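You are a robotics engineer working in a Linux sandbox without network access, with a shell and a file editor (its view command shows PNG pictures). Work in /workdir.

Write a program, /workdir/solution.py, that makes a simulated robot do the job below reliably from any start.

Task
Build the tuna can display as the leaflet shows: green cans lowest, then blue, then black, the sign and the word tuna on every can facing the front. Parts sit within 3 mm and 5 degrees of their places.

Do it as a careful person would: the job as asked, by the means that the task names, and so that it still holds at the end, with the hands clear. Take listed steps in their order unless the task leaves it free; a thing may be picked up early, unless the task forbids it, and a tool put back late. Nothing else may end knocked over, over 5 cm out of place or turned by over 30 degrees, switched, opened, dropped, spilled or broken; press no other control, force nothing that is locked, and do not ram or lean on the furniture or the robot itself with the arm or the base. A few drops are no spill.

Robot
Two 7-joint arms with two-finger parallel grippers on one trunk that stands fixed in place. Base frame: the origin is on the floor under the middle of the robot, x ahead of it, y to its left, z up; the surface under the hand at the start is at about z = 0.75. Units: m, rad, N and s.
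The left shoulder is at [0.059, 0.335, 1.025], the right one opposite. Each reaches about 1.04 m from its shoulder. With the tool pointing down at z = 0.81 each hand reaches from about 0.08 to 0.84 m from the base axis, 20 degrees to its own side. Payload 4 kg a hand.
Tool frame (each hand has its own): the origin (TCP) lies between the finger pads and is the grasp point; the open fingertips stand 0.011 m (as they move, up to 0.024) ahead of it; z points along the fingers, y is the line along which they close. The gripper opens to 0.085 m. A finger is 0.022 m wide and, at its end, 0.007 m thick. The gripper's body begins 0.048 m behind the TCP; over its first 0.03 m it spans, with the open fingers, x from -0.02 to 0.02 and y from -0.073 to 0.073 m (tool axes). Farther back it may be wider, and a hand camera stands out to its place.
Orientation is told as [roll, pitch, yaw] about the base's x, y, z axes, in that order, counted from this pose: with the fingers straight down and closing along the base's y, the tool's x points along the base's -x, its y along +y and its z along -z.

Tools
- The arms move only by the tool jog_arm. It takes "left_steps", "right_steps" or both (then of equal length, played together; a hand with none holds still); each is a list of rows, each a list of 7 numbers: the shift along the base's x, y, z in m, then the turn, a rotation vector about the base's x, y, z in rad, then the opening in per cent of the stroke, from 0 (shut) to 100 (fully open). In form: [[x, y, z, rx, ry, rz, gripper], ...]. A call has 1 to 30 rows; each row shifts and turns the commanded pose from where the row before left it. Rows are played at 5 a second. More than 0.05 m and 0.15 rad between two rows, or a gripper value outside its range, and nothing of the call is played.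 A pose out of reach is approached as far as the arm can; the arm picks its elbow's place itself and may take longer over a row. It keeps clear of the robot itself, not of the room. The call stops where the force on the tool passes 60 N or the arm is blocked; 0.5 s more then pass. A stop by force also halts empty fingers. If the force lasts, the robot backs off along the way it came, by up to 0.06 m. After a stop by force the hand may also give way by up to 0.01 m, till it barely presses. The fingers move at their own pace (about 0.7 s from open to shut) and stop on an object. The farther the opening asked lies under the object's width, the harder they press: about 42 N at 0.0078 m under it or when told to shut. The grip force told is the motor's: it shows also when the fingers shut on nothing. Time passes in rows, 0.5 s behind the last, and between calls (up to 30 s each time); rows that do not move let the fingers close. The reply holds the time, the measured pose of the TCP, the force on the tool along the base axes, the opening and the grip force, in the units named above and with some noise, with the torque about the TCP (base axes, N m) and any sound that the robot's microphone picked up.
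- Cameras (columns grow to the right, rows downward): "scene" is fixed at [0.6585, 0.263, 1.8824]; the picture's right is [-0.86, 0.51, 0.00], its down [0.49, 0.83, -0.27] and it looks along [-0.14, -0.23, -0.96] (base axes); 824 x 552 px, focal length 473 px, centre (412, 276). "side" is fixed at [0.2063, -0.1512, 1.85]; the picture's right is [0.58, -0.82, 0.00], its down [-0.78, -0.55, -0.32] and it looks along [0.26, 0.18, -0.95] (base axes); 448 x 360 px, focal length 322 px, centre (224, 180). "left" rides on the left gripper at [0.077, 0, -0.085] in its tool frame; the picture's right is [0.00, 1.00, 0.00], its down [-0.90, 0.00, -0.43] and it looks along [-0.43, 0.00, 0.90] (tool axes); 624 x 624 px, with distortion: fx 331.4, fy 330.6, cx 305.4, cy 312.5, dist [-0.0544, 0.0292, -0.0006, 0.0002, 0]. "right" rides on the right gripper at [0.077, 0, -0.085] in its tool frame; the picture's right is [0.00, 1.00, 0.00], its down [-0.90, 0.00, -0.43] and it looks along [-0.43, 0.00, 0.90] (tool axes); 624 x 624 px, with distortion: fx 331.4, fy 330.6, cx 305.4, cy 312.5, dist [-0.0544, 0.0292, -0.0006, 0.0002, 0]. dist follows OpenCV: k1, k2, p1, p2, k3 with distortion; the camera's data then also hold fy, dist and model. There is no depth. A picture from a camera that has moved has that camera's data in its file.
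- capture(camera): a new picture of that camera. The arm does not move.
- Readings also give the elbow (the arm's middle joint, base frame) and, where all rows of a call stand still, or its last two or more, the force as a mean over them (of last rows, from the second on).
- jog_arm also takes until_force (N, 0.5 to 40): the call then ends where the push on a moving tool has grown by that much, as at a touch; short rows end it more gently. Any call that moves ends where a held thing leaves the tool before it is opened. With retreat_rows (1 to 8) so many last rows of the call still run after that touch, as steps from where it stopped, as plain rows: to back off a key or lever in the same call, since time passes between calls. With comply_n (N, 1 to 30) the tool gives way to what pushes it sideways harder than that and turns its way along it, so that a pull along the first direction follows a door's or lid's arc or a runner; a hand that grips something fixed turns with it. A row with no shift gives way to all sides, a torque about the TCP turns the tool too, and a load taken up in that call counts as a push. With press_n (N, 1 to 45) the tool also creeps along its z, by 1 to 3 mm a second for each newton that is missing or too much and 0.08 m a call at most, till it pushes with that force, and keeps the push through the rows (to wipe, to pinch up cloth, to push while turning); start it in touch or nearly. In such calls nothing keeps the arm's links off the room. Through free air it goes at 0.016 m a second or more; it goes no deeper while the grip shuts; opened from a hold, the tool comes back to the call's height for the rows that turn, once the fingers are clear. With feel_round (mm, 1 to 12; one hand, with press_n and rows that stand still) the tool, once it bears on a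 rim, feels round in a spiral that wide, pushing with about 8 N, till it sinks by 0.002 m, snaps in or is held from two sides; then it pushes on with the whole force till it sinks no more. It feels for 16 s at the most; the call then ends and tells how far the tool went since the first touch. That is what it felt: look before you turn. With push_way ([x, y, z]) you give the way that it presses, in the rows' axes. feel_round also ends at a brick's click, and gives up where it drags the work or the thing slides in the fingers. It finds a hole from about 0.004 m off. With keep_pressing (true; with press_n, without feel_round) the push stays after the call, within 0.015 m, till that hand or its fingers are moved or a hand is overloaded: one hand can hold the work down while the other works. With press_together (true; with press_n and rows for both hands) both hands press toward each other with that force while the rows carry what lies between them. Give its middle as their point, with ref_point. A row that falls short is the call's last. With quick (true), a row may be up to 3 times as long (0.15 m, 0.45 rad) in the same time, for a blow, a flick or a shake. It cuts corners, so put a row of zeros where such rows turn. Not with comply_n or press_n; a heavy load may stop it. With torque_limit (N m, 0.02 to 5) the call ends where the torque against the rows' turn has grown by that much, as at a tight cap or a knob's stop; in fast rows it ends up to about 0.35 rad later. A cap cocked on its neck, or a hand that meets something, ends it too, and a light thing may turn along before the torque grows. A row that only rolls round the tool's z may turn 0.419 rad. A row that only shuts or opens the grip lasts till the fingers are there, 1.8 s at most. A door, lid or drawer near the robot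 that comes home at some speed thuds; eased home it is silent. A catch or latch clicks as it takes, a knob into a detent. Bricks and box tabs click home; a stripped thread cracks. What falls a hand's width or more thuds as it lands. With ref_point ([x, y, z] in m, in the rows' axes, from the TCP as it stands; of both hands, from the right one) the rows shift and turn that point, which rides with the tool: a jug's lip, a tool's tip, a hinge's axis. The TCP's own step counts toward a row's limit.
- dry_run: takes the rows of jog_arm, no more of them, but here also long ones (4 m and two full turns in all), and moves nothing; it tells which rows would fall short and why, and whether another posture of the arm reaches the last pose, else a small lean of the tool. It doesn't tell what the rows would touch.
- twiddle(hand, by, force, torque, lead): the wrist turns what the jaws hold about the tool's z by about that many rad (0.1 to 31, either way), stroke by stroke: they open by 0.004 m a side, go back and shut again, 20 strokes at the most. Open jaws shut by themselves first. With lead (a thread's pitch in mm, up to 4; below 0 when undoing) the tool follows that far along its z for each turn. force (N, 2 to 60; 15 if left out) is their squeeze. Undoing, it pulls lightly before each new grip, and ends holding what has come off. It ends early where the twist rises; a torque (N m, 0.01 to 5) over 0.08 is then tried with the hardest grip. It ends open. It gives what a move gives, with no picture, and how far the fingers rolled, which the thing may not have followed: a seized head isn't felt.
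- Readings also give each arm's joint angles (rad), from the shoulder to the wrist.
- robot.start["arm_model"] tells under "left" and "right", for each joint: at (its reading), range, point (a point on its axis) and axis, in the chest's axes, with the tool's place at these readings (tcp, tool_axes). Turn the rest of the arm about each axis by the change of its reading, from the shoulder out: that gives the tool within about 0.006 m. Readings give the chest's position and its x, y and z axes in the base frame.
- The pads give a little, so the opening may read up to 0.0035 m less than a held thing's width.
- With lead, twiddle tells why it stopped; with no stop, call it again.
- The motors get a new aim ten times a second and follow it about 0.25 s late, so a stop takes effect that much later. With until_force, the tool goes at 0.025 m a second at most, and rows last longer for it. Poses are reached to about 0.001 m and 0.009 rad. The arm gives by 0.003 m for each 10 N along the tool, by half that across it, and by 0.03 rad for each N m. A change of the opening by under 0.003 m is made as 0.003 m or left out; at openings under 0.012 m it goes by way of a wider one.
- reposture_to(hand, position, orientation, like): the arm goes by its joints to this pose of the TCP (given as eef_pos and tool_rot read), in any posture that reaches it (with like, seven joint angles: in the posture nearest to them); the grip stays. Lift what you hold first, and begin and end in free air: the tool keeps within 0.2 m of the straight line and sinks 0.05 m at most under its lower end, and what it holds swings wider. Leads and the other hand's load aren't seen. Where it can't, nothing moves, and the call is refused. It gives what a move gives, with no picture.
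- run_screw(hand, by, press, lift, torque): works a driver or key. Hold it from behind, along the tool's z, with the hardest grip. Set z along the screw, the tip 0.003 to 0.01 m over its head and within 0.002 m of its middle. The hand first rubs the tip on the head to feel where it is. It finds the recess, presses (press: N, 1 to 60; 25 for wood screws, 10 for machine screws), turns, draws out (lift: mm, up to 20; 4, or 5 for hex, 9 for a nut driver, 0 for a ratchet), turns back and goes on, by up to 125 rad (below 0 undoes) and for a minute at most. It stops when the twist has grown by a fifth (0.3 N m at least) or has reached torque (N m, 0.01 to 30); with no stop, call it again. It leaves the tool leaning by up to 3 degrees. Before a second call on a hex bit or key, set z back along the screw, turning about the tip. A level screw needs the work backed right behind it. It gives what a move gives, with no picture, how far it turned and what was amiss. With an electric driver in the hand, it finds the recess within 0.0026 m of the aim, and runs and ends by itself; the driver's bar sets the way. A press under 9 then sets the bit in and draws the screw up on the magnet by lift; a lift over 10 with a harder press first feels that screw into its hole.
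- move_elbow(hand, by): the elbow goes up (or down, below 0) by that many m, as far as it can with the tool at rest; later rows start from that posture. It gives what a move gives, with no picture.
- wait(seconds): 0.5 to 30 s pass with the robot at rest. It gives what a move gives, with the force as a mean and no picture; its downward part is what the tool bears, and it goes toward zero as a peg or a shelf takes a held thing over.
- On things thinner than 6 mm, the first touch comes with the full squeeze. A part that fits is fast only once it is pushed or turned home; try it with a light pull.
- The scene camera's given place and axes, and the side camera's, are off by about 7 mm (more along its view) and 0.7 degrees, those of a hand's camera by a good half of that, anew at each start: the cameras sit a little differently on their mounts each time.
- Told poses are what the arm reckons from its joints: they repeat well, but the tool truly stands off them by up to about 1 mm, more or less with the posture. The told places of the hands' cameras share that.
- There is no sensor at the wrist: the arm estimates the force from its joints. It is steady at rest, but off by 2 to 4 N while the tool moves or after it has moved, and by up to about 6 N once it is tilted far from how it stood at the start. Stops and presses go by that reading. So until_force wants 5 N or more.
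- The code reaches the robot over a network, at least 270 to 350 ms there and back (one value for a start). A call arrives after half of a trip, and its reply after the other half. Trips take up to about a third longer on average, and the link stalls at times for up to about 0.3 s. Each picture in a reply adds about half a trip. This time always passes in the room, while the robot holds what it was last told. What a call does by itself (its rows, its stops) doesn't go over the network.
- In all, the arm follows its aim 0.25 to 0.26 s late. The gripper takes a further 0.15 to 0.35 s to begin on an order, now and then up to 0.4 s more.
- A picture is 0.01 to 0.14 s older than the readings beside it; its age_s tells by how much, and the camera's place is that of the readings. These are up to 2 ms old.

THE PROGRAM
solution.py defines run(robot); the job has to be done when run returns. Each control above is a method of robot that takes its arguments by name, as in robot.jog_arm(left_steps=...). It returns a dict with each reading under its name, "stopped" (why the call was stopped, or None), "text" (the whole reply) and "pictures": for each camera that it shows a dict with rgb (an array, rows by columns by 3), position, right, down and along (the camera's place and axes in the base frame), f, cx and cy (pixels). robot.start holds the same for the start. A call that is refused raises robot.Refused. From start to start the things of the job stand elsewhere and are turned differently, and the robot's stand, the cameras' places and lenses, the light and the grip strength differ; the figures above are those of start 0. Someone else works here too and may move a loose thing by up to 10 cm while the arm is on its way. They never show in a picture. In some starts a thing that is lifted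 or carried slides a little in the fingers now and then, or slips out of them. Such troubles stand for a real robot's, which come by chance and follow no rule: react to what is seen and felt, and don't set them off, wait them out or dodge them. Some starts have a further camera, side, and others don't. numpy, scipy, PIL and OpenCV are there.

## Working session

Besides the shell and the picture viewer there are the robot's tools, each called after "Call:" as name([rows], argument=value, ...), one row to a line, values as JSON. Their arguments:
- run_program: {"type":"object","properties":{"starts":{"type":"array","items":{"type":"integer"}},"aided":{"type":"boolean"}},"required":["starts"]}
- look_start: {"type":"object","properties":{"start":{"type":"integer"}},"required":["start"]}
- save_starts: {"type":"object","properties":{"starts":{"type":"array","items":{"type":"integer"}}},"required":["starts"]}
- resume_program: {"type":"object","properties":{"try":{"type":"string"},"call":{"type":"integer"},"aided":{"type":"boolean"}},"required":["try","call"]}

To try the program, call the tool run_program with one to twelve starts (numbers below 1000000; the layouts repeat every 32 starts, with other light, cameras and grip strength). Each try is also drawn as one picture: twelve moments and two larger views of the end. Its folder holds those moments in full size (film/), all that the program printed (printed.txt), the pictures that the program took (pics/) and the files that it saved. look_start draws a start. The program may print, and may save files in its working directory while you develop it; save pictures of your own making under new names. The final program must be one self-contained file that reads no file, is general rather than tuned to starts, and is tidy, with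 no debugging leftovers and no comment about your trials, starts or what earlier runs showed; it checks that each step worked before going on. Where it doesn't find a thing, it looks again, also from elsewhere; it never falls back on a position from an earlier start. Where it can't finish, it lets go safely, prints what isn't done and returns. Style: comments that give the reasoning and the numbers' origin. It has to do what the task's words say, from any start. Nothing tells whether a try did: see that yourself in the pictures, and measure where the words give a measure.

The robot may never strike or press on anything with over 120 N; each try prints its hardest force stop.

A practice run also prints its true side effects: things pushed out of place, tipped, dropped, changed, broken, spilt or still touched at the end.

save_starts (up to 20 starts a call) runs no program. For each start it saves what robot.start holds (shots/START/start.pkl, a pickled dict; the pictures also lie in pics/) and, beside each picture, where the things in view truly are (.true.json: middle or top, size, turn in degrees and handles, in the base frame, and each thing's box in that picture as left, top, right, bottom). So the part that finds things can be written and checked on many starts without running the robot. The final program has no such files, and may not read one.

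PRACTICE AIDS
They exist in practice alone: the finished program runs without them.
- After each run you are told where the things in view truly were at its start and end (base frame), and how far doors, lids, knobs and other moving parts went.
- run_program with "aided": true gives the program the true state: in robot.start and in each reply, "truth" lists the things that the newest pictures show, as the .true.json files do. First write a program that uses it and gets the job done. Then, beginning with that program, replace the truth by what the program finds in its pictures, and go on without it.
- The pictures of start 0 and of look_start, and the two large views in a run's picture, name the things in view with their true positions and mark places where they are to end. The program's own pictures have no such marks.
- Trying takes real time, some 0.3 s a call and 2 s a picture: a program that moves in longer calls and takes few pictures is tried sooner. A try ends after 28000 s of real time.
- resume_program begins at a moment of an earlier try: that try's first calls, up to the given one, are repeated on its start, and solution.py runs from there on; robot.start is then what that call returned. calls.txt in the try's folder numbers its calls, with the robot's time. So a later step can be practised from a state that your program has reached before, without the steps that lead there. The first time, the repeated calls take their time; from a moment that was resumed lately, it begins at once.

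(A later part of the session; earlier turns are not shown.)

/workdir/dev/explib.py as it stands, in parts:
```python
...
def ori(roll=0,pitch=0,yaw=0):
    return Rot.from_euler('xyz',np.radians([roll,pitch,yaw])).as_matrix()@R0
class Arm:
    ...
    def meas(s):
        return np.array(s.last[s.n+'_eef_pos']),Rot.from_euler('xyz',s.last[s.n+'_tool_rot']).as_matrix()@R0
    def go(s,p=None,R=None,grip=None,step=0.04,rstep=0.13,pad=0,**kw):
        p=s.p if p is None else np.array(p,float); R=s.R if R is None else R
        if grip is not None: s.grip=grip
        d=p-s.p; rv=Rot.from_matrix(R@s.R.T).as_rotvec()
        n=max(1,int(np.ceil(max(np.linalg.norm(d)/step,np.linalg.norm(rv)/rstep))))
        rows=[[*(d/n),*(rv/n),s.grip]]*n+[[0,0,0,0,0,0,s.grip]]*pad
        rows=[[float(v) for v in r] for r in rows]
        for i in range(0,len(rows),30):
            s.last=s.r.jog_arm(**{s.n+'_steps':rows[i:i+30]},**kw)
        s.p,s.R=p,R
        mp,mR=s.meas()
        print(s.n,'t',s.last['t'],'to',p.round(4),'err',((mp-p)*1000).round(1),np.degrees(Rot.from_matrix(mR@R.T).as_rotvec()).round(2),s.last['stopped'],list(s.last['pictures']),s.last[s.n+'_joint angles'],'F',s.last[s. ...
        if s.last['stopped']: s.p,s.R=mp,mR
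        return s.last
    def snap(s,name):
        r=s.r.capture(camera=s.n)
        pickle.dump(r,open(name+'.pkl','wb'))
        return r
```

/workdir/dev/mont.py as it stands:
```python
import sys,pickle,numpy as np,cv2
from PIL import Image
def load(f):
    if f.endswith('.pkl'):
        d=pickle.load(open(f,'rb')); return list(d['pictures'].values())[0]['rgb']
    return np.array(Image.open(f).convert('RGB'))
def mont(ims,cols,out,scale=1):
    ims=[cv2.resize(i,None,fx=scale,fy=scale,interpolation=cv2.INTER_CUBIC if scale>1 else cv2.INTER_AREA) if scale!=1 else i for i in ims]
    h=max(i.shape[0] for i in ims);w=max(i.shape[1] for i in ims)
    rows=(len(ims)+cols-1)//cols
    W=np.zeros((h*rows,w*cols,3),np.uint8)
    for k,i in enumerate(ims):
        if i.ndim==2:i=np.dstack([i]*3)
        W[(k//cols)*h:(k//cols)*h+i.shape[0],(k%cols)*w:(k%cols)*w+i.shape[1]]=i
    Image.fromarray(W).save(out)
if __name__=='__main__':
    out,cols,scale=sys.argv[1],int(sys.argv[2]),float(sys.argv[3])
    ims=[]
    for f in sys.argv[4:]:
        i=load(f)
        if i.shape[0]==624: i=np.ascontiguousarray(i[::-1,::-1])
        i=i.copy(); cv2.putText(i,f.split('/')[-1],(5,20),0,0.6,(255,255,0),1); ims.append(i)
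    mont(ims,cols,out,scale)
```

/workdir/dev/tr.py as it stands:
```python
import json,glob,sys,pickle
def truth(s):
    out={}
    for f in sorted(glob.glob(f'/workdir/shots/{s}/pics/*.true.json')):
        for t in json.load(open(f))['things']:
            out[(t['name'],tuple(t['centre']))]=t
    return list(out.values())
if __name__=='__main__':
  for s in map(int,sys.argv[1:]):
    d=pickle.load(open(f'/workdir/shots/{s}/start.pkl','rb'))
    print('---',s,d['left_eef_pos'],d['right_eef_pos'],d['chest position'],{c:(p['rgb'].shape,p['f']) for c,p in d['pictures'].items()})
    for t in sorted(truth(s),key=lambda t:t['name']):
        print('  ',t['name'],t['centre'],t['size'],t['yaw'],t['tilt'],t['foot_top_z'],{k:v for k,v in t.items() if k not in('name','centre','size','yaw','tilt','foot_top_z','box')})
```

View /workdir/dev/m1.png

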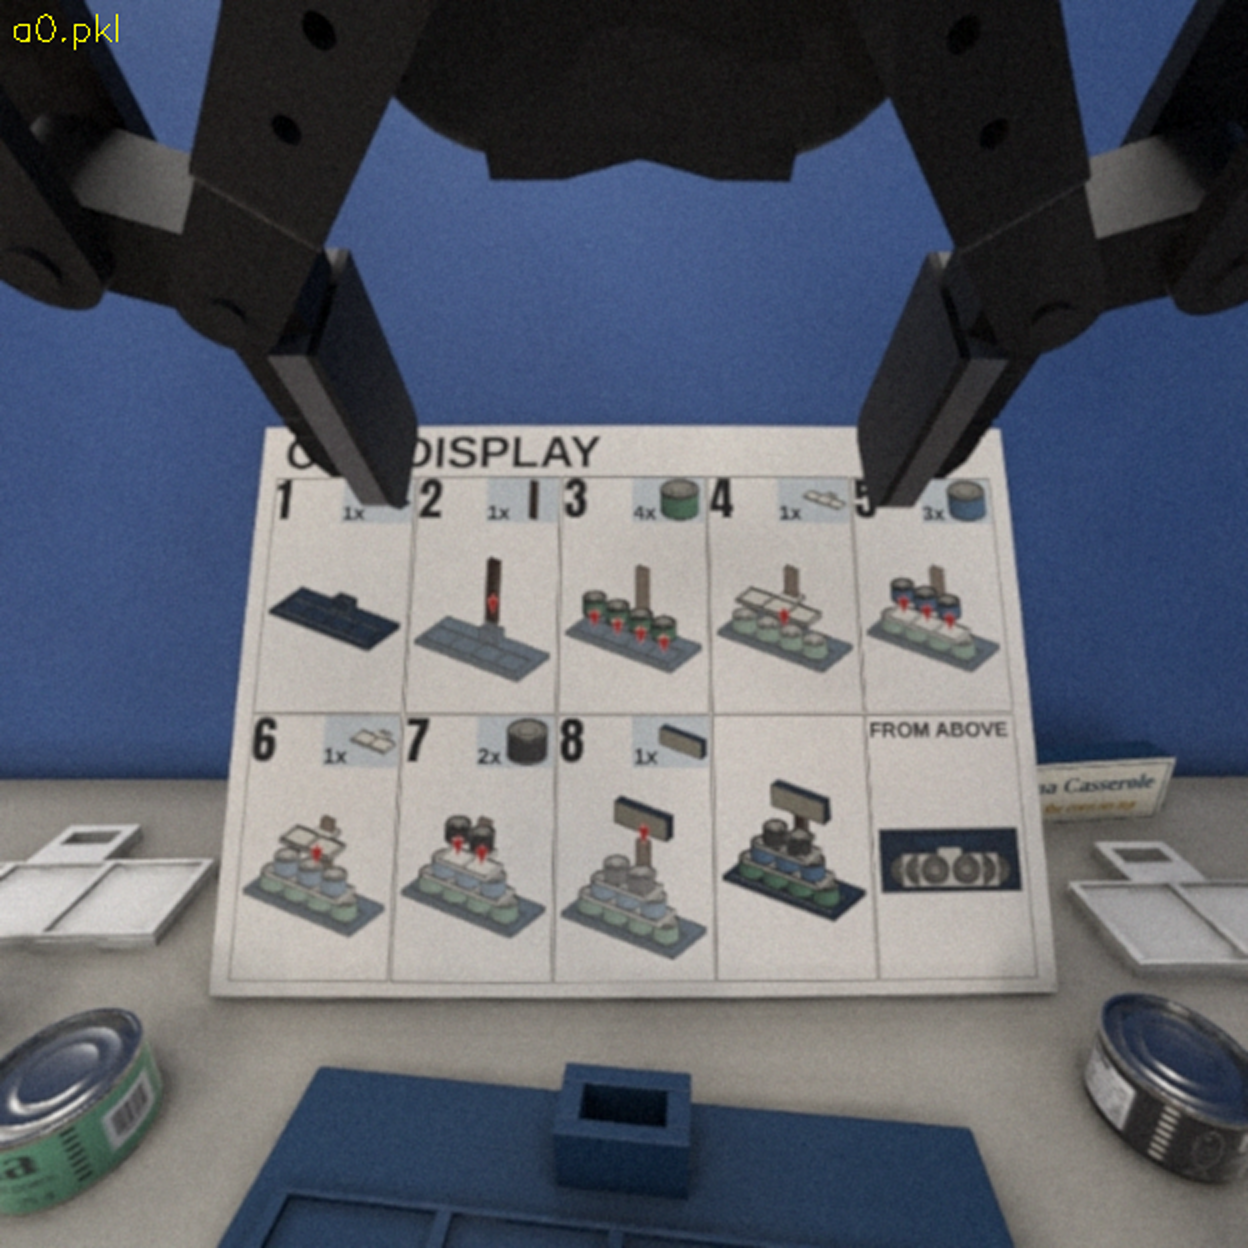

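View /workdir/dev/m2.png

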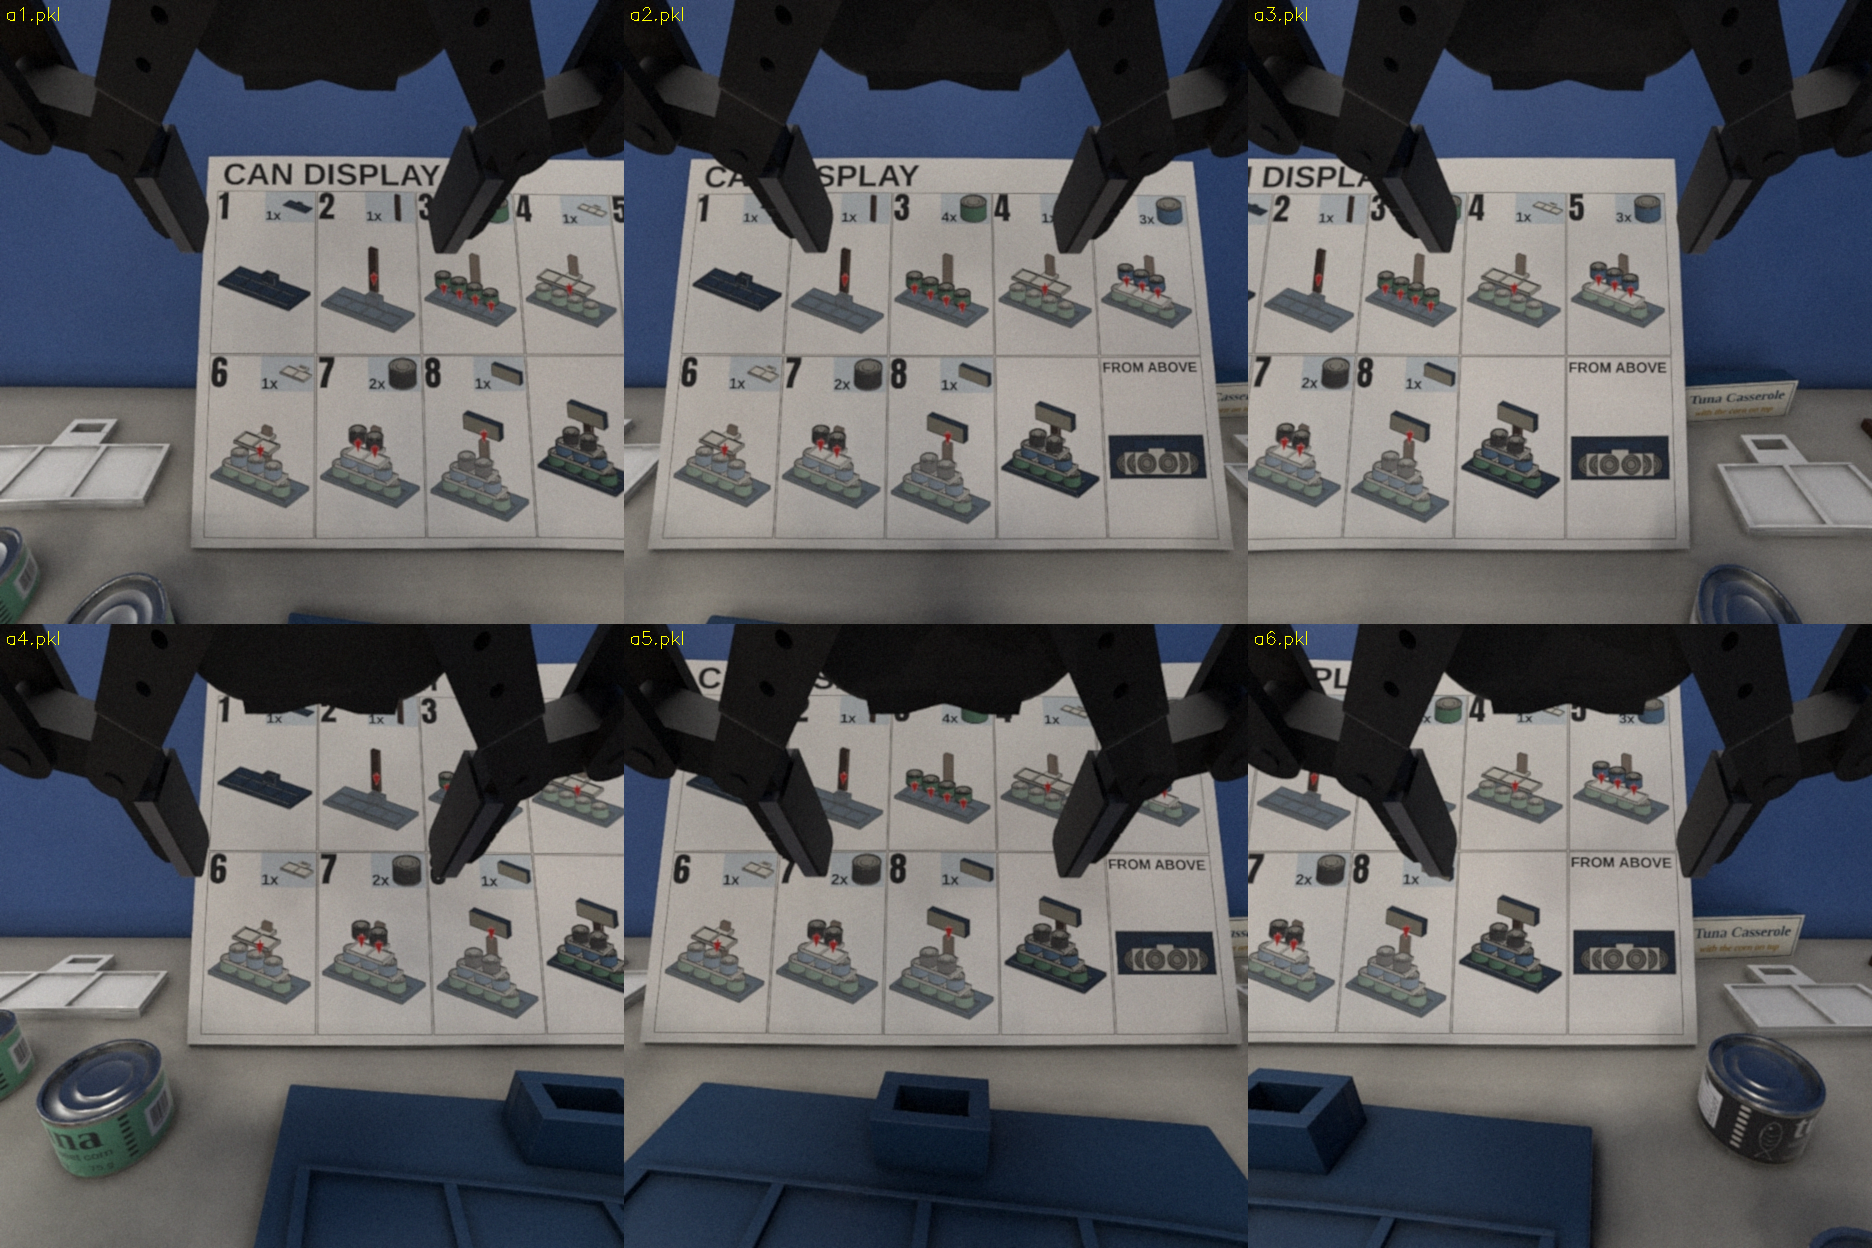

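View /workdir/dev/m3.png

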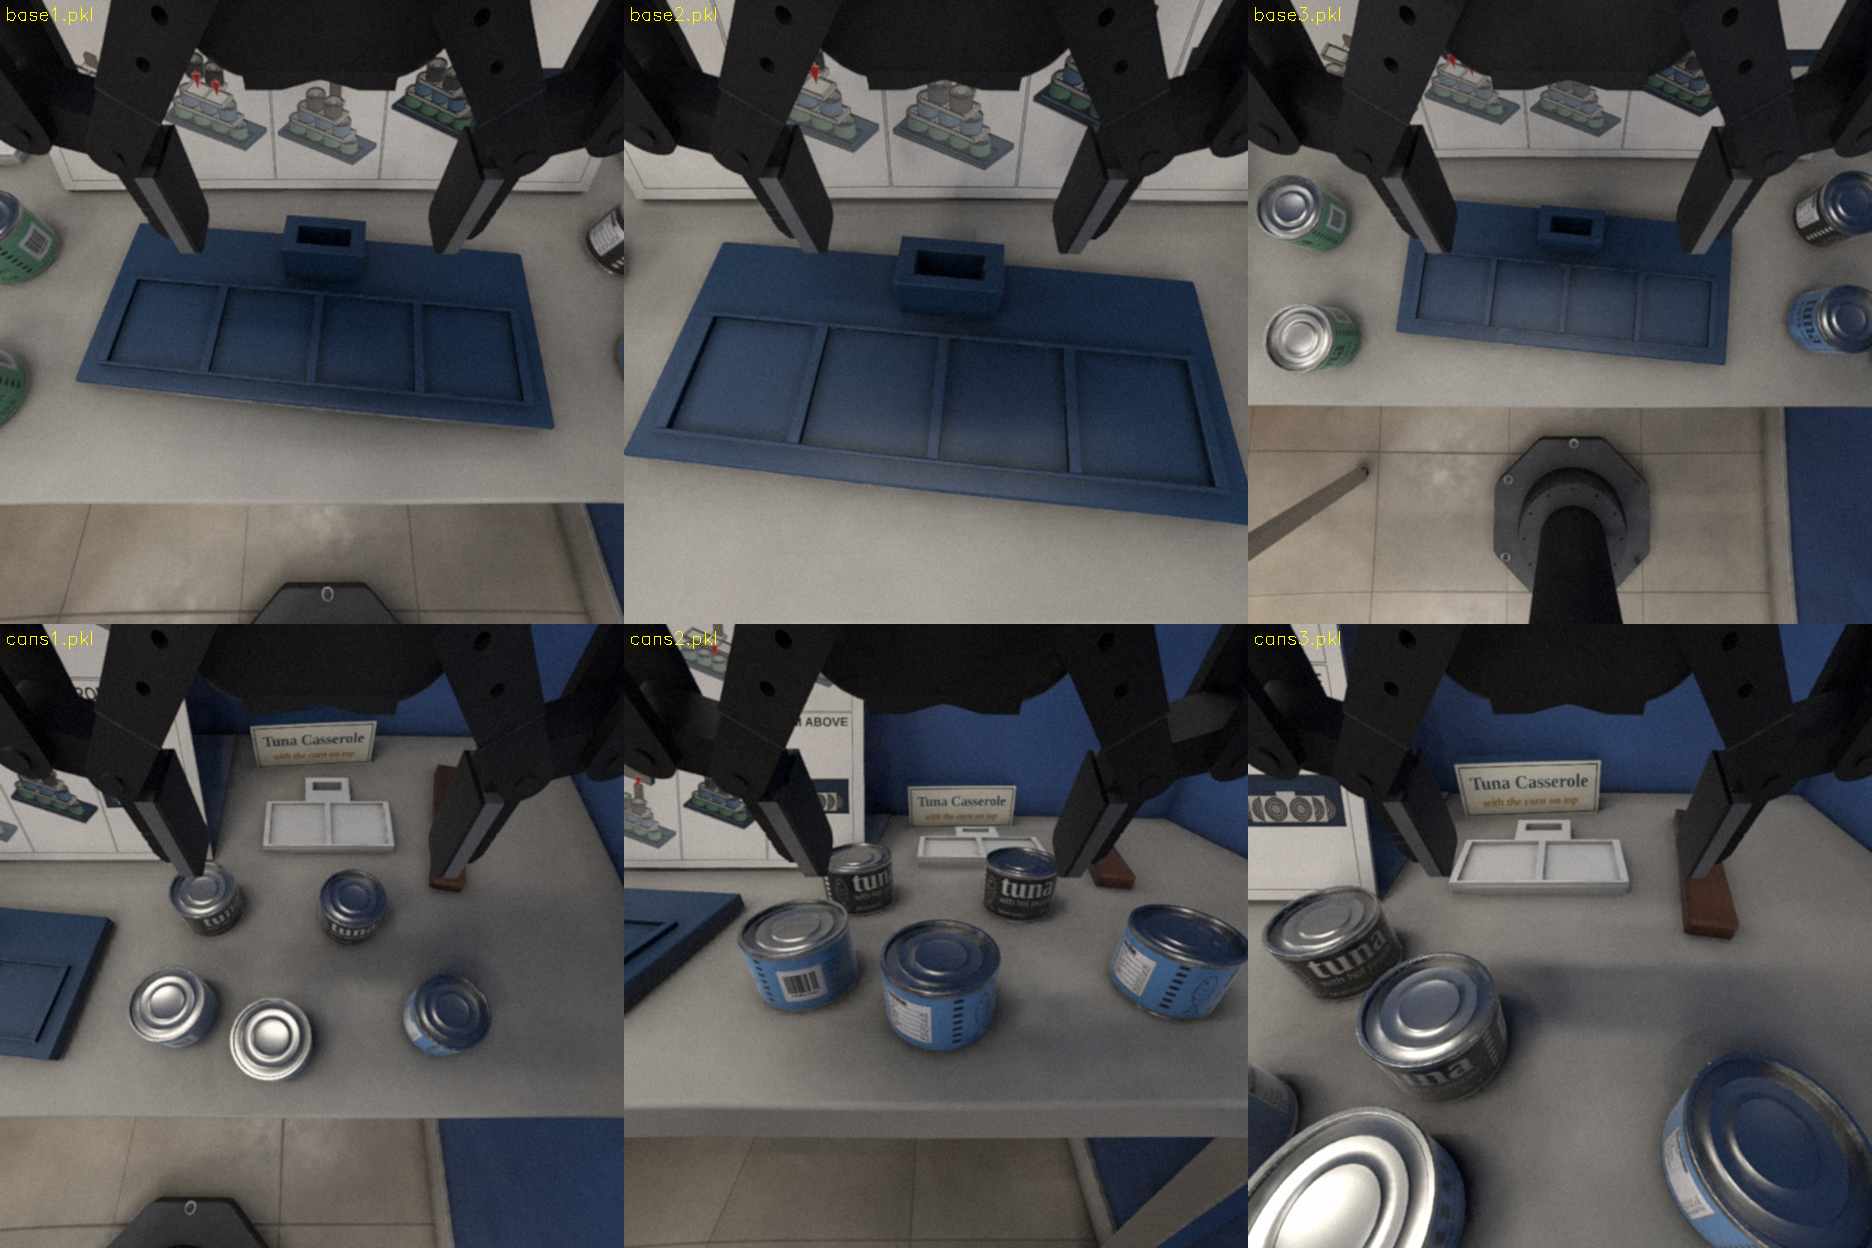

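View /workdir/dev/m4.png

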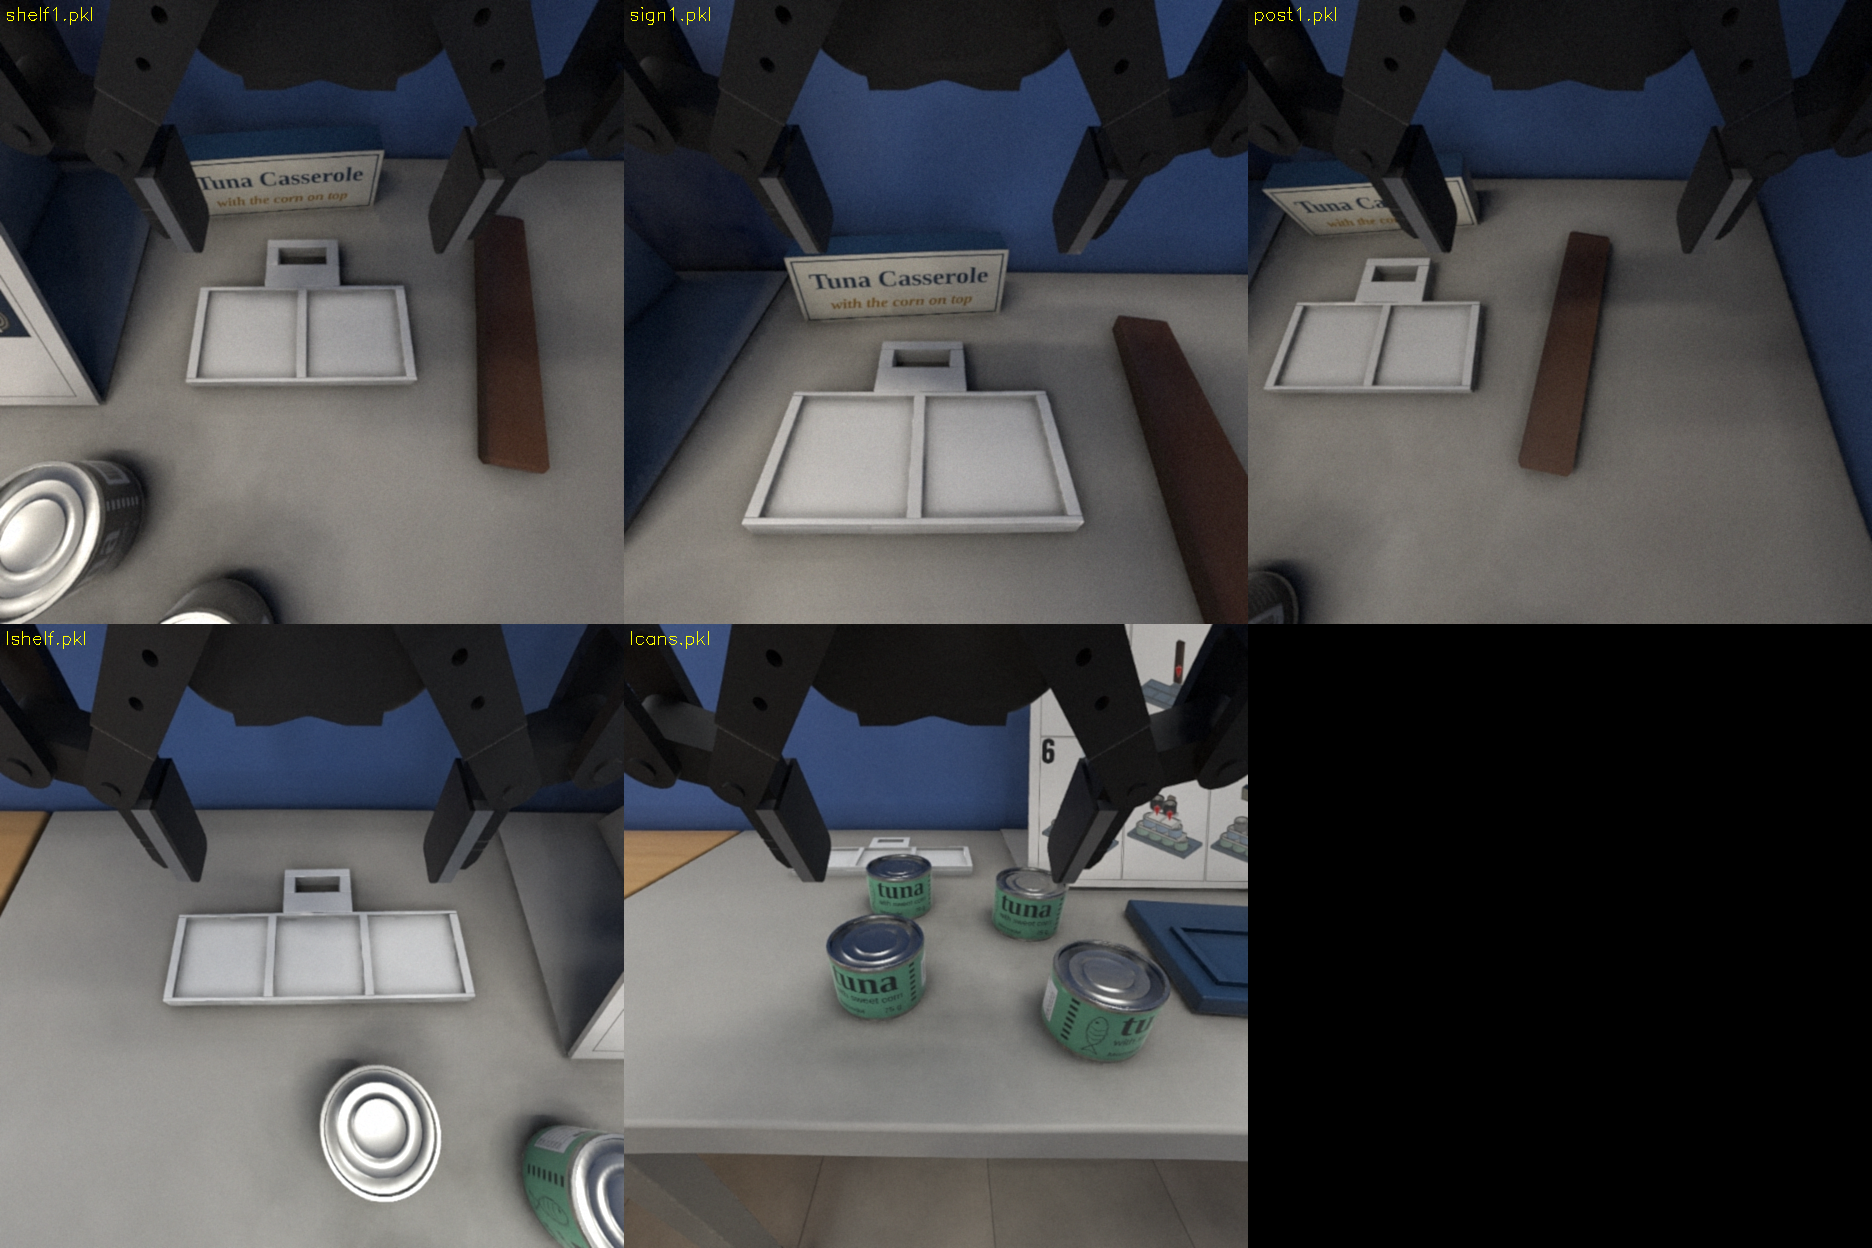

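```bash
cd /workdir
python3 - <<'E'
import sys; sys.path.insert(0,'dev')
from tr import truth
import numpy as np
for s in range(16):
    T=truth(s); g=lambda n:[t for t in T if n in t['name']]
    lf=g('leaflet'); o=np.array(lf[0]['centre'][:2]) if lf else None
    f=lambda t:'(%.3f,%.3f,%4d)'%(*t['centre'][:2],t['yaw'])
    print(s,'leaf',o,*[n[:5]+''.join(f(t) for t in g(n)) for n in('base','post','sign','long','short')])
    if s>7: print('      ',*[n[:4]+''.join(f(t) for t in g(n)) for n in('corn can','water','pepper')])
E
```

```text
0 leaf [0.766 0.01 ] base(0.558,0.018, -96) post(0.718,-0.433,-101) sign(0.820,-0.295, -85) long(0.748,0.364, -89) short(0.729,-0.310, -90)
1 leaf [0.816 0.06 ] base(0.602,0.056, -90) post(0.746,-0.400, -86) sign(0.875,-0.292, -82) long(0.796,0.515,   5) short(0.776,-0.259, -90)
2 leaf [0.766 0.06 ] base(0.548,0.068, -83) post(0.712,-0.380, -88) sign(0.823,-0.266, -85) long(0.729,0.448, -98) short(0.722,-0.239, -96)
3 leaf None base(0.587,-0.099, -90) post(0.791,-0.520, -96) sign(0.866,-0.391, -98) long(0.820,0.259, -75) short(0.777,-0.400, -90)
4 leaf [ 0.816 -0.04 ] base(0.600,-0.051, -88) post(0.663,-0.506, -98) sign(0.885,-0.352,  92) long(0.796,0.326,  74) short(0.797,-0.366, -97)
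5 leaf [0.769 0.024] base(0.550,0.017, -81) post(0.677,-0.432, -79) sign(0.835,-0.347, -89) long(0.769,0.365, -88) short(0.736,-0.283, -91)
6 leaf [ 0.77  -0.053] base(0.544,-0.048, -83) post(0.696,-0.495, -96) sign(0.815,-0.393, -92) long(0.744,0.403, -83) short(0.720,-0.343,  90)
7 leaf None base(0.615,-0.026, -85) post(0.715,-0.500, -97) sign(0.872,-0.354, -89) long(0.818,0.296, -72) short(0.782,-0.333, -91)
8 leaf [ 0.772 -0.056] base(0.563,-0.045, -76) post(0.668,-0.500, -79) sign(0.827,-0.393, -93) long(0.718,0.314, -89) short(0.736,-0.367, -87)
       corn(0.513,0.161, -65)(0.524,0.279,-124)(0.613,0.169,-131)(0.614,0.306, -62) wate(0.531,-0.245,-117)(0.536,-0.335, -76)(0.527,-0.425, -38) pepp(0.616,-0.250, -57)(0.618,-0.374, -98)
9 leaf [0.816 0.11 ] base(0.639,0.111, -89) post(0.779,-0.351, -84) sign(0.865,-0.210, -95) long(0.754,0.553,  90) short(0.781,-0.200, -93)
       corn(0.569,0.302, 120)(0.581,0.438,-137)(0.658,0.318,-128)(0.714,0.414, -90) wate(0.566,-0.096,-134)(0.580,-0.183, -78)(0.606,-0.314, -33) pepp(0.656,-0.081, -53)(0.667,-0.191, -91)
10 leaf [ 0.766 -0.09 ] base(0.579,-0.100, -89) post(0.658,-0.554, -71) sign(0.825,-0.407, -87) long(0.775,0.269, 101) short(0.736,-0.396, -90)
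       corn(0.499,0.127,  91)(0.507,0.205,-101)(0.585,0.102,-118)(0.621,0.233, -55) wate(0.529,-0.299,-113)(0.506,-0.387, -67)(0.527,-0.495, -79) pepp(0.616,-0.300, -57)(0.602,-0.388, -92)
11 leaf None base(0.549,0.001, -96) post(0.710,-0.403, -86) sign(0.821,-0.299, -86) long(0.696,0.462, -26) short(0.727,-0.291, -87)
       corn(0.531,0.213, -73)(0.520,0.336,-134)(0.616,0.220,-128)(0.713,0.305, -96) wate(0.523,-0.200,-119)(0.521,-0.284, -84)(0.554,-0.393, -55) pepp(0.616,-0.200, -57)(0.620,-0.305, -73)
12 leaf None base(0.634,0.019, -90) post(0.763,-0.473, -75) sign(0.920,-0.316, -87) long(0.767,0.469, 179) short(0.834,-0.290, -93)
       corn(0.623,0.218, -65)(0.627,0.342,-128)(0.716,0.220,-128)(0.714,0.310, -94) wate(0.614,-0.192,-103)(0.625,-0.288, -86)(0.647,-0.382, -70) pepp(0.703,-0.204, -47)(0.701,-0.295,-101)
13 leaf [0.816 0.01 ] base(0.633,0.005, -95) post(0.789,-0.430,-111) sign(0.867,-0.302, -92) long(0.817,0.409, -75) short(0.790,-0.308, -90)
       corn(0.576,0.199, 177)(0.573,0.278, -99)(0.665,0.204,-132)(0.654,0.315, -94) wate(0.578,-0.188,-133)(0.594,-0.285, -94)(0.576,-0.373, -46) pepp(0.667,-0.193, -58)(0.678,-0.298,  77)
14 leaf [ 0.769 -0.001] base(0.550,0.005, -93) post(0.678,-0.465, -86) sign(0.820,-0.331, -90) long(0.748,0.403, -86) short(0.728,-0.299, -86)
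       corn(0.513,0.194, -67)(0.503,0.334,-102)(0.601,0.232, -89)(0.611,0.346,-102) wate(0.510,-0.192,-124)(0.514,-0.274, -84)(0.542,-0.414, -37) pepp(0.606,-0.188, -61)(0.609,-0.334, -91)
15 leaf [0.816 0.01 ] base(0.638,0.020, -89) post(0.761,-0.434, -80) sign(0.881,-0.332, -95) long(0.823,0.379,  97) short(0.785,-0.303, -87)
       corn(0.571,0.221, -73)(0.568,0.336, -91)(0.667,0.212,-126)(0.673,0.330,-102) wate(0.579,-0.185,-149)(0.586,-0.292, -86)(0.615,-0.402, -19) pepp(0.666,-0.194, -57)(0.678,-0.300, -86)
```

```bash
cd /workdir; cat > dev/ba.py <<'E'
import numpy as np, cv2, pickle, glob, sys
from scipy.spatial.transform import Rotation as Rot
from scipy.optimize import least_squares
def pic(f):
    d=pickle.load(open(f,'rb')); return list(d['pictures'].values())[0]
def K(p): return np.array([[p['f'],0,p['cx']],[0,p.get('fy',p['f']),p['cy']],[0,0,1.]])
def pose(p,x=np.zeros(6)):
    R=np.array([p['right'],p['down'],p['along']]).T; U,_,V=np.linalg.svd(R); R=U@V
    return np.array(p['position'])+R@x[:3],R@Rot.from_rotvec(x[3:6]).as_matrix()
def norm(p,uv):
    return cv2.undistortPoints(np.array(uv,float).reshape(-1,1,2),K(p),np.array(p['dist'])).reshape(-1,2)
def rays(p,uv,x):
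    c,R=pose(p,x); n=norm(p,uv); d=np.c_[n,np.ones(len(n))]@R.T
    return c,d/np.linalg.norm(d,axis=1)[:,None]
def proj(p,P,x):
    c,R=pose(p,x); Q=(np.array(P).reshape(-1,3)-c)@R
    return cv2.projectPoints(Q,np.zeros(3),np.zeros(3),K(p),np.array(p['dist']))[0].reshape(-1,2)
def tri(obs,x):
    A=np.zeros((3,3));b=np.zeros(3)
    for p,uv in obs:
        c,d=rays(p,[uv],x);M=np.eye(3)-np.outer(d[0],d[0]);A+=M;b+=M@c
    return np.linalg.solve(A,b)
def onz(p,uv,z,x):
    c,d=rays(p,uv,x); return c+d*((z-c[2])/d[:,2])[:,None]
def calib(ps,extra=False):
    sift=cv2.SIFT_create(contrastThreshold=0.02,enable_precise_upscale=True)
    mask=np.full((624,624),255,np.uint8); mask[360:,:215]=0; mask[360:,400:]=0; mask[510:]=0
    F=[]
    for p in ps:
        k,d=sift.detectAndCompute(cv2.cvtColor(p['rgb'],cv2.COLOR_RGB2GRAY),mask); F.append((norm(p,[a.pt for a in k]),d))
    M=[]
    def epi(i,j,a,b,x):
        ci,Ri=pose(ps[i],x);cj,Rj=pose(ps[j],x)
        if len(x)>6: a=a*(1+x[6])+x[7:9];b=b*(1+x[6])+x[7:9]
        da=np.c_[a,np.ones(len(a))]@Ri.T;db=np.c_[b,np.ones(len(b))]@Rj.T;t=cj-ci
        na=np.cross(t,da);nb=np.cross(t,db)
        return 331*(na*db).sum(1)/np.sqrt(((na@Rj)[:,:2]**2).sum(1)+((nb@Ri)[:,:2]**2).sum(1))
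    for i in range(len(ps)):
        for j in range(i):
            m=[a for a,b in cv2.BFMatcher().knnMatch(F[i][1],F[j][1],k=2) if a.distance<0.7*b.distance]
            if len(m)<8: continue
            a=F[i][0][[k.queryIdx for k in m]];b=F[j][0][[k.trainIdx for k in m]]
            ok=abs(epi(i,j,a,b,np.zeros(6)))<6
            if ok.sum()>=8: M.append((i,j,a[ok],b[ok]))
    fun=lambda x:np.concatenate([epi(*m,x) for m in M])
    x0=np.zeros(9 if extra else 6)
    r=least_squares(fun,x0,loss='cauchy',f_scale=0.3,x_scale=0.005)
    cov=np.linalg.inv(r.jac.T@r.jac)*0.3**2
    print(len(r.fun),'med before',np.median(abs(fun(x0))),'after',np.median(abs(r.fun)),'\n x',(r.x*1000).round(2),'\n sd',(np.sqrt(np.diag(cov))*1000).round(2))
    return r.x
if __name__=='__main__':
    ps=[pic(f) for f in sys.argv[1:]]
    calib(ps);calib(ps,True)
E
R=runs/002_start0; python3 dev/ba.py $R/{a?,base?,cans?,shelf1,sign1,post1}.pkl
```

```text
5580 med before 0.43371646558534566 after 0.20807467657766363 
 x [-20.32   0.42  -5.31   0.11  -1.81  -2.79] 
 sd [6.53 0.33 0.07 0.25 0.15 0.05]
5580 med before 0.43371646558534566 after 0.20455133898308647 
 x [20.54  1.33 -4.78 -0.71 -2.32 -2.94  1.64  1.05 -2.73] 
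 sd [10.18  0.17  0.22  0.31  0.23  0.06  0.74  0.36  0.54]
```

```bash
cd /workdir; sed -i "s/,'F',s.last/,'el',s.last[s.n+'_elbow'],'F',s.last/; s/list(s.last\['pictures'\]),//" dev/explib.py; cat dev/explib.py > solution.py; cat >> solution.py <<'E'
def run(robot):
    L=Arm(robot,'left');R=Arm(robot,'right')
    r=robot.move_elbow(hand='right',by=0.1); print(r['text'])
    L.go([0.45,0.40,1.05])
    i=0
    for p,o in (([0.56,0.0,0.92],(0,-10,0)),([0.56,0.0,0.9],(0,-10,45)),([0.56,0.0,0.9],(0,-10,-45)),([0.56,0.0,0.9],(0,0,-90)),([0.56,0.0,0.86],(0,0,-90)),([0.54,0.0,0.9],(0,10,-135)),([0.54,0.0,0.87],(0,10,-179)),([0.56,0.0,0.9],(0,0,-90)),([0.60,0.018,0.83],(0,-30,0)),([0.63,0.018,0.83],(0,0,0)),([0.50,0.018,0.83],(0,-35,0))):
        R.go(p,ori(*o)); R.snap(f'r{i:02d}'); i+=1
    R.go([0.5,-0.1,1.0],ori(0,-30,0))
    R.go([0.5,-0.35,1.05],ori(0,-30,-45)); R.snap('wall1')
    R.go([0.6,-0.35,1.05],ori(0,-60,0)); R.snap('wall2')
    R.go([0.7,-0.3,0.95],ori(0,-10,50)); R.snap('leafside')
    print(robot.dry_run(right_steps=[[0.3,0,0,0,0,0,100],[0,0,0,0,0,2.0,100]]))
    R.go([0.45,-0.08,0.95],ori(0,0,0))
    L.go([0.42,0.12,1.10],ori(0,-45,0))
    print(robot.reposture_to(hand='left',position=[0.42,0.12,1.10],orientation=[0,-1.1,-1.57])['text'])
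    L.last=robot.wait(seconds=0.5); L.p,L.R=L.meas()
    L.go([0.42,0.12,1.08]);L.snap('g0')
    R.go(None,ori(0,0,-90)); L.snap('g1')
    R.go(grip=70,pad=4); L.snap('g2')
    R.go(grip=35,pad=4); L.snap('g3')
    R.go(grip=0,pad=4); L.snap('g4')
E
```

```text
(no output)
```

Call:
run_program(starts=[0], aided=true)

```text
start 0: the program ran to its end; ended at 85 s after 46 calls; force stops 0; side effects: none; picture: runs/003_start0/film.png
truly, at the start (base frame, m): display base middle [0.558, 0.018, 0.772], turned -96.0 degrees; display post middle [0.718, -0.433, 0.756], turned -101.0 degrees; small sweet corn can middle [0.508, 0.219, 0.769], turned -64.0 degrees; small sweet corn can middle [0.533, 0.336, 0.769], turned -112.0 degrees; small sweet corn can middle [0.61, 0.234, 0.769], turned -121.0 degrees; small sweet corn can middle [0.637, 0.336, 0.769], turned -93.0 degrees; long shelf middle [0.748, 0.364, 0.755], turned -89.0 degrees; small spring water can middle [0.524, -0.197, 0.769], turned 173.0 degrees; small spring water can middle [0.501, -0.27, 0.769], turned 3.0 degrees; small spring water can middle [0.519, -0.391, 0.769], turned -41.0 degrees; short shelf middle [0.729, -0.31, 0.755], turned -90.0 degrees; small hot pepper can middle [0.615, -0.208, 0.769], turned -54.0 degrees; small hot pepper can middle [0.607, -0.328, 0.769], turned -100.0 degrees; display sign middle [0.82, -0.295, 0.775], turned -85.0 degrees; leaflet middle [0.766, 0.01, 0.883], turned -90.0 degrees
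truly, at the end (base frame, m): display base middle [0.558, 0.018, 0.772], turned -96.0 degrees; display post middle [0.718, -0.433, 0.756], turned -101.0 degrees; small sweet corn can middle [0.508, 0.219, 0.769], turned -64.0 degrees; small sweet corn can middle [0.533, 0.336, 0.769], turned -112.0 degrees; small sweet corn can middle [0.61, 0.234, 0.769], turned -121.0 degrees; small sweet corn can middle [0.637, 0.336, 0.769], turned -93.0 degrees; long shelf middle [0.748, 0.364, 0.755], turned -89.0 degrees; small spring water can middle [0.524, -0.197, 0.769], turned 173.0 degrees; small spring water can middle [0.501, -0.27, 0.769], turned 3.0 degrees; small spring water can middle [0.519, -0.391, 0.769], turned -41.0 degrees; short shelf middle [0.729, -0.31, 0.755], turned -90.0 degrees; small hot pepper can middle [0.615, -0.208, 0.769], turned -54.0 degrees; small hot pepper can middle [0.607, -0.328, 0.769], turned -100.0 degrees; display sign middle [0.82, -0.295, 0.775], turned -85.0 degrees; leaflet middle [0.766, 0.01, 0.883], turned -90.0 degrees
, 'foot_top_z': [0.75, 0.788]}, {'name': 'display sign', 'centre': [0.82, -0.295, 0.775], 'size': [0.13, 0.024, 0.05], 'yaw': -85.0, 'tilt': 0, 'foot_top_z': [0.75, 0.8]}, {'name': 'leaflet', 'centre': [0.766, 0.01, 0.883], 'size': [0.42, 0.193, 0.265], 'yaw': -90.0, 'tilt': 0, 'foot_top_z': [0.75, 1.015]}, {'name': 'corn wheel', 'centre': [0.357, 0.678, 0.767], 'size': [0.042, 0.042, 0.018], 'yaw': 104.0, 'tilt': 0, 'foot_top_z': [0.758, 0.776]}], 'pictures': {}}
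right t 55.4 to [ 0.45 -0.08  0.95] err [-1.1  0.  -0.8] [-0.11 -0.4  -0.  ] None [0.979, 0.487, 0.611, 1.62, 2.843, -1.124, -0.295] el [0.1768, -0.167, 1.395] F [1.6, 0.9, -0.2] op 0.0852
left t 57.9 to [0.42 0.12 1.1 ] err [-0.7  0.2 -0.1] [0.24 0.02 0.41] None [-0.691, -0.419, -1.182, 2.037, 0.054, 0.588, 2.506] el [-0.0819, 0.2249, 1.407] F [-0.2, 0.8, -0.2] op 0.0852
t: 68.8
left_eef_pos: [0.4203, 0.1202, 1.0996]
left_tool_rot: [0.002, -1.101, -1.569]
left_contact_force: [0.1, 0.0, -2.5]
left_moment: [-0.33, 0.07, 0.26]
left_opening: 0.0852
left_gripper_force: 0.1
left_joint angles: [-0.223, 0.278, -0.049, 1.943, -1.082, 1.414, -0.92]
left_elbow: [0.1712, 0.361, 1.4289]
right_eef_pos: [0.4487, -0.08, 0.9491]
right_tool_rot: [0.001, -0.005, 0.002]
right_contact_force: [1.1, 0.9, -0.2]
right_moment: [-0.14, 0.27, -0.09]
right_opening: 0.0852
right_gripper_force: 0.0
right_joint angles: [0.977, 0.487, 0.609, 1.621, 2.841, -1.124, -0.29]
right_elbow: [0.178, -0.1678, 1.395]
chest position: [-0.0001, -0.0002, 1.0248]
chest axes: [[1.0, 0.0, 0.0], [0.0, 1.0, 0.0], [0.0, 0.0, 1.0]]
left t 71.4 to [0.42 0.12 1.08] err [-0.8  0.3  0.3] [0. 0. 0.] None [-0.225, 0.309, -0.049, 1.976, -1.091, 1.384, -0.86] el [0.1829, 0.364, 1.4262] F [1.4, 1.6, -0.5] op 0.0852
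right t 75.3 to [ 0.45 -0.08  0.95] err [-1.4  0.2 -0.8] [-0.29  0.11  0.33] None [1.204, 0.604, 1.019, 1.62, 2.606, -1.229, -1.642] el [0.1552, -0.1063, 1.3681] F [1.5, 1.0, -0.6] op 0.0852
right t 78.2 to [ 0.45 -0.08  0.95] err [-0.5 -0.4 -0.7] [-0.29  0.11  0.22] None [1.201, 0.606, 1.019, 1.618, 2.606, -1.229, -1.642] el [0.1561, -0.106, 1.368] F [1.4, 0.9, -0.4] op 0.0592
right t 81.0 to [ 0.45 -0.08  0.95] err [-0.5 -0.4 -0.7] [-0.29  0.11  0.22] None [1.201, 0.606, 1.019, 1.618, 2.606, -1.229, -1.642] el [0.1561, -0.106, 1.368] F [1.4, 0.9, -0.4] op 0.03
right t 84.0 to [ 0.45 -0.08  0.95] err [-0.5 -0.4 -0.7] [-0.29  0.11  0.22] None [1.201, 0.606, 1.019, 1.618, 2.606, -1.229, -1.642] el [0.1561, -0.106, 1.368] F [1.4, 0.9, -0.4] op 0.0
```

```bash
cd /workdir; R=runs/003_start0; grep -v "^left_\|^chest" $R/printed.txt | cut -c1-420 | head -28; python3 dev/ba.py $R/r??.pkl runs/002_start0/{a?,base?}.pkl;  python3 dev/mont.py dev/m1.png 4 0.75 $R/{wall1,wall2,leafside,g0,g1,g2,g3,g4}.pkl
```

```text
t: 2.7
right_eef_pos: [0.489, -0.2375, 1.0348]
right_tool_rot: [0.0, -0.002, 0.0]
right_contact_force: [-0.1, 0.4, -1.2]
right_moment: [-0.06, -0.24, 0.01]
right_opening: 0.0852
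right_gripper_force: 0.0
right_joint angles: [0.079, 0.333, -0.185, 1.496, 0.063, 1.316, 2.873]
right_elbow: [0.197, -0.3248, 1.423]
right hand out of reach, approached as far as the arm can: row 1
left t 4.6 to [0.45 0.4  1.05] err [-0.5 -0.1  0.5] [-0.11 -0.06 -0.  ] None [-0.826, 0.328, -0.876, 1.576, 0.253, 1.356, 3.063] el [0.1429, 0.431, 1.425] F [0.0, -2.6, -0.4] op 0.0852
right t 6.8 to [0.56 0.   0.92] err [0.4 0.4 0. ] [-0.28  0.03 -0.16] None [0.552, 0.7, -0.159, 1.283, 0.248, 1.044, 2.361] el [0.293, -0.193, 1.347] F [1.3, 0.4, -1.1] op 0.0852
right t 10.3 to [0.56 0.   0.9 ] err [-1.2  0.7 -0.8] [ 0.02 -0.18 -0.04] None [0.271, 0.759, -0.548, 1.351, 0.424, 0.967, 3.054] el [0.339, -0.2592, 1.332] F [-0.4, 0.2, -1.4] op 0.0852
right t 15.0 to [0.56 0.   0.9 ] err [-0.3  0.2 -0.2] [0.22 0.06 0.33] None [0.602, 0.794, -0.14, 1.161, 0.291, 1.189, 1.553] el [0.3101, -0.1649, 1.3199] F [0.4, 0.8, -0.9] op 0.0852
right t 17.8 to [0.56 0.   0.9 ] err [-0.4 -0.2  0.3] [ 0.    0.   -0.01] None [0.572, 0.805, -0.021, 1.114, 0.016, 1.223, 0.979] el [0.3181, -0.171, 1.3169] F [0.6, 1.2, -1.3] op 0.0852
right t 19.6 to [0.56 0.   0.86] err [0.  0.2 0.6] [0.  0.  0.1] None [0.569, 0.846, -0.024, 1.166, 0.021, 1.129, 0.979] el [0.328, -0.1649, 1.304] F [0.1, 1.0, 0.4] op 0.0852
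right t 22.4 to [0.54 0.   0.9 ] err [-1.9  0.3 -0.4] [-0.02  0.26  0.04] None [0.661, 0.653, 0.133, 1.433, -0.155, 0.899, 0.311] el [0.2659, -0.1769, 1.359] F [-0.1, 1.8, -1.9] op 0.0852
right t 24.9 to [0.54 0.   0.87] err [-0.4  0.2 -0.5] [-0.11  0.03  0.1 ] None [0.901, 0.731, 0.428, 1.445, -0.241, 0.876, -0.433] el [0.2399, -0.1119, 1.3358] F [-0.1, -0.4, -1.9] op 0.0852
right t 28.9 to [0.56 0.   0.9 ] err [-1.   0.4 -0.5] [ 0.11 -0.11 -0.01] None [0.564, 0.805, -0.042, 1.119, 0.031, 1.216, 0.969] el [0.3192, -0.1729, 1.3171] F [-0.7, 0.5, -0.5] op 0.0852
right t 32.8 to [0.6   0.018 0.83 ] err [-1.7  0.3 -0.5] [-0.25 -0.08  0.26] None [0.724, 0.789, -0.019, 1.578, 0.805, 0.51, 1.749] el [0.2869, -0.1358, 1.3218] F [-0.4, 1.5, 0.1] op 0.0852
right t 35.3 to [0.63  0.018 0.83 ] err [-1.1  0.1 -0.7] [0.  0.  0.4] None [0.405, 1.098, -0.435, 0.801, 0.4, 1.304, 2.423] el [0.405, -0.1881, 1.2189] F [0.2, 0.9, 0.1] op 0.0852
right t 38.2 to [0.5   0.018 0.83 ] err [-0.7  0.2  0. ] [ 0.09  0.11 -0.05] None [1.194, 0.712, 0.398, 1.899, 0.874, 0.291, 1.395] el [0.1679, -0.075, 1.3419] F [0.0, 0.8, -1.4] op 0.0852
right t 41.0 to [ 0.5 -0.1  1. ] err [-1.3  0.4 -0.4] [ 0.2  -0.14  0.  ] None [0.7, 0.234, 0.028, 1.895, 0.527, 0.654, 2.103] el [0.1379, -0.271, 1.4339] F [1.0, 1.0, 0.1] op 0.0852
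right t 43.3 to [ 0.5  -0.35  1.05] err [-0.4 -0.8 -0.2] [ 0.01 -0.13  0.08] None [0.471, 0.122, 0.239, 1.861, 0.52, 0.939, 1.855] el [0.1089, -0.311, 1.442] F [1.6, -0.1, 0.1] op 0.0852
right t 48.5 to [ 0.6  -0.35  1.05] err [-0.9 -0.2 -0.6] [-0.2  -0.1   0.05] None [-0.543, 0.194, -0.536, 2.255, 3.025, 0.333, 0.208] el [0.123, -0.375, 1.438] F [-0.1, 0.7, -0.7] op 0.0852
right t 51.8 to [ 0.7  -0.3   0.95] err [-0.8 -0.2 -0.9] [-0.05 -0.1   0.17] None [-0.031, 0.787, -0.028, 1.004, 3.021, -1.243, 0.922] el [0.358, -0.345, 1.3219] F [0.7, 0.8, -0.3] op 0.0852
{'stopped': None, 'text': 'right hand would fall short: row 1, 2 (row 1: joint 4 at its end (1 is at the shoulder); short by 0.204 m and 0.0 rad; no clear posture reaches the last pose from here)', 'right hand would fall short': 'row 1, 2 (row 1: joint 4 at its end (1 is at the shoulder); short by 0.204 m and 0.0 rad; no clear posture reaches the last pose from here)', 'truth': [{'name': 'display base', 'centre': [0.
right t 55.4 to [ 0.45 -0.08  0.95] err [-1.1  0.  -0.8] [-0.11 -0.4  -0.  ] None [0.979, 0.487, 0.611, 1.62, 2.843, -1.124, -0.295] el [0.1768, -0.167, 1.395] F [1.6, 0.9, -0.2] op 0.0852
12712 med before 0.6156375507376621 after 0.24836211430787386 
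 x [ 0.58 -0.72 -5.19  0.77 -1.59 -2.51] 
 sd [0.02 0.04 0.02 0.1  0.1  0.04]
12712 med before 0.6156375507376621 after 0.24911002283569994 
 x [ 0.56 -0.71 -5.07  0.56 -1.71 -2.52  0.47  0.24 -0.39] 
 sd [0.03 0.04 0.08 0.16 0.15 0.04 0.32 0.2  0.23]
```

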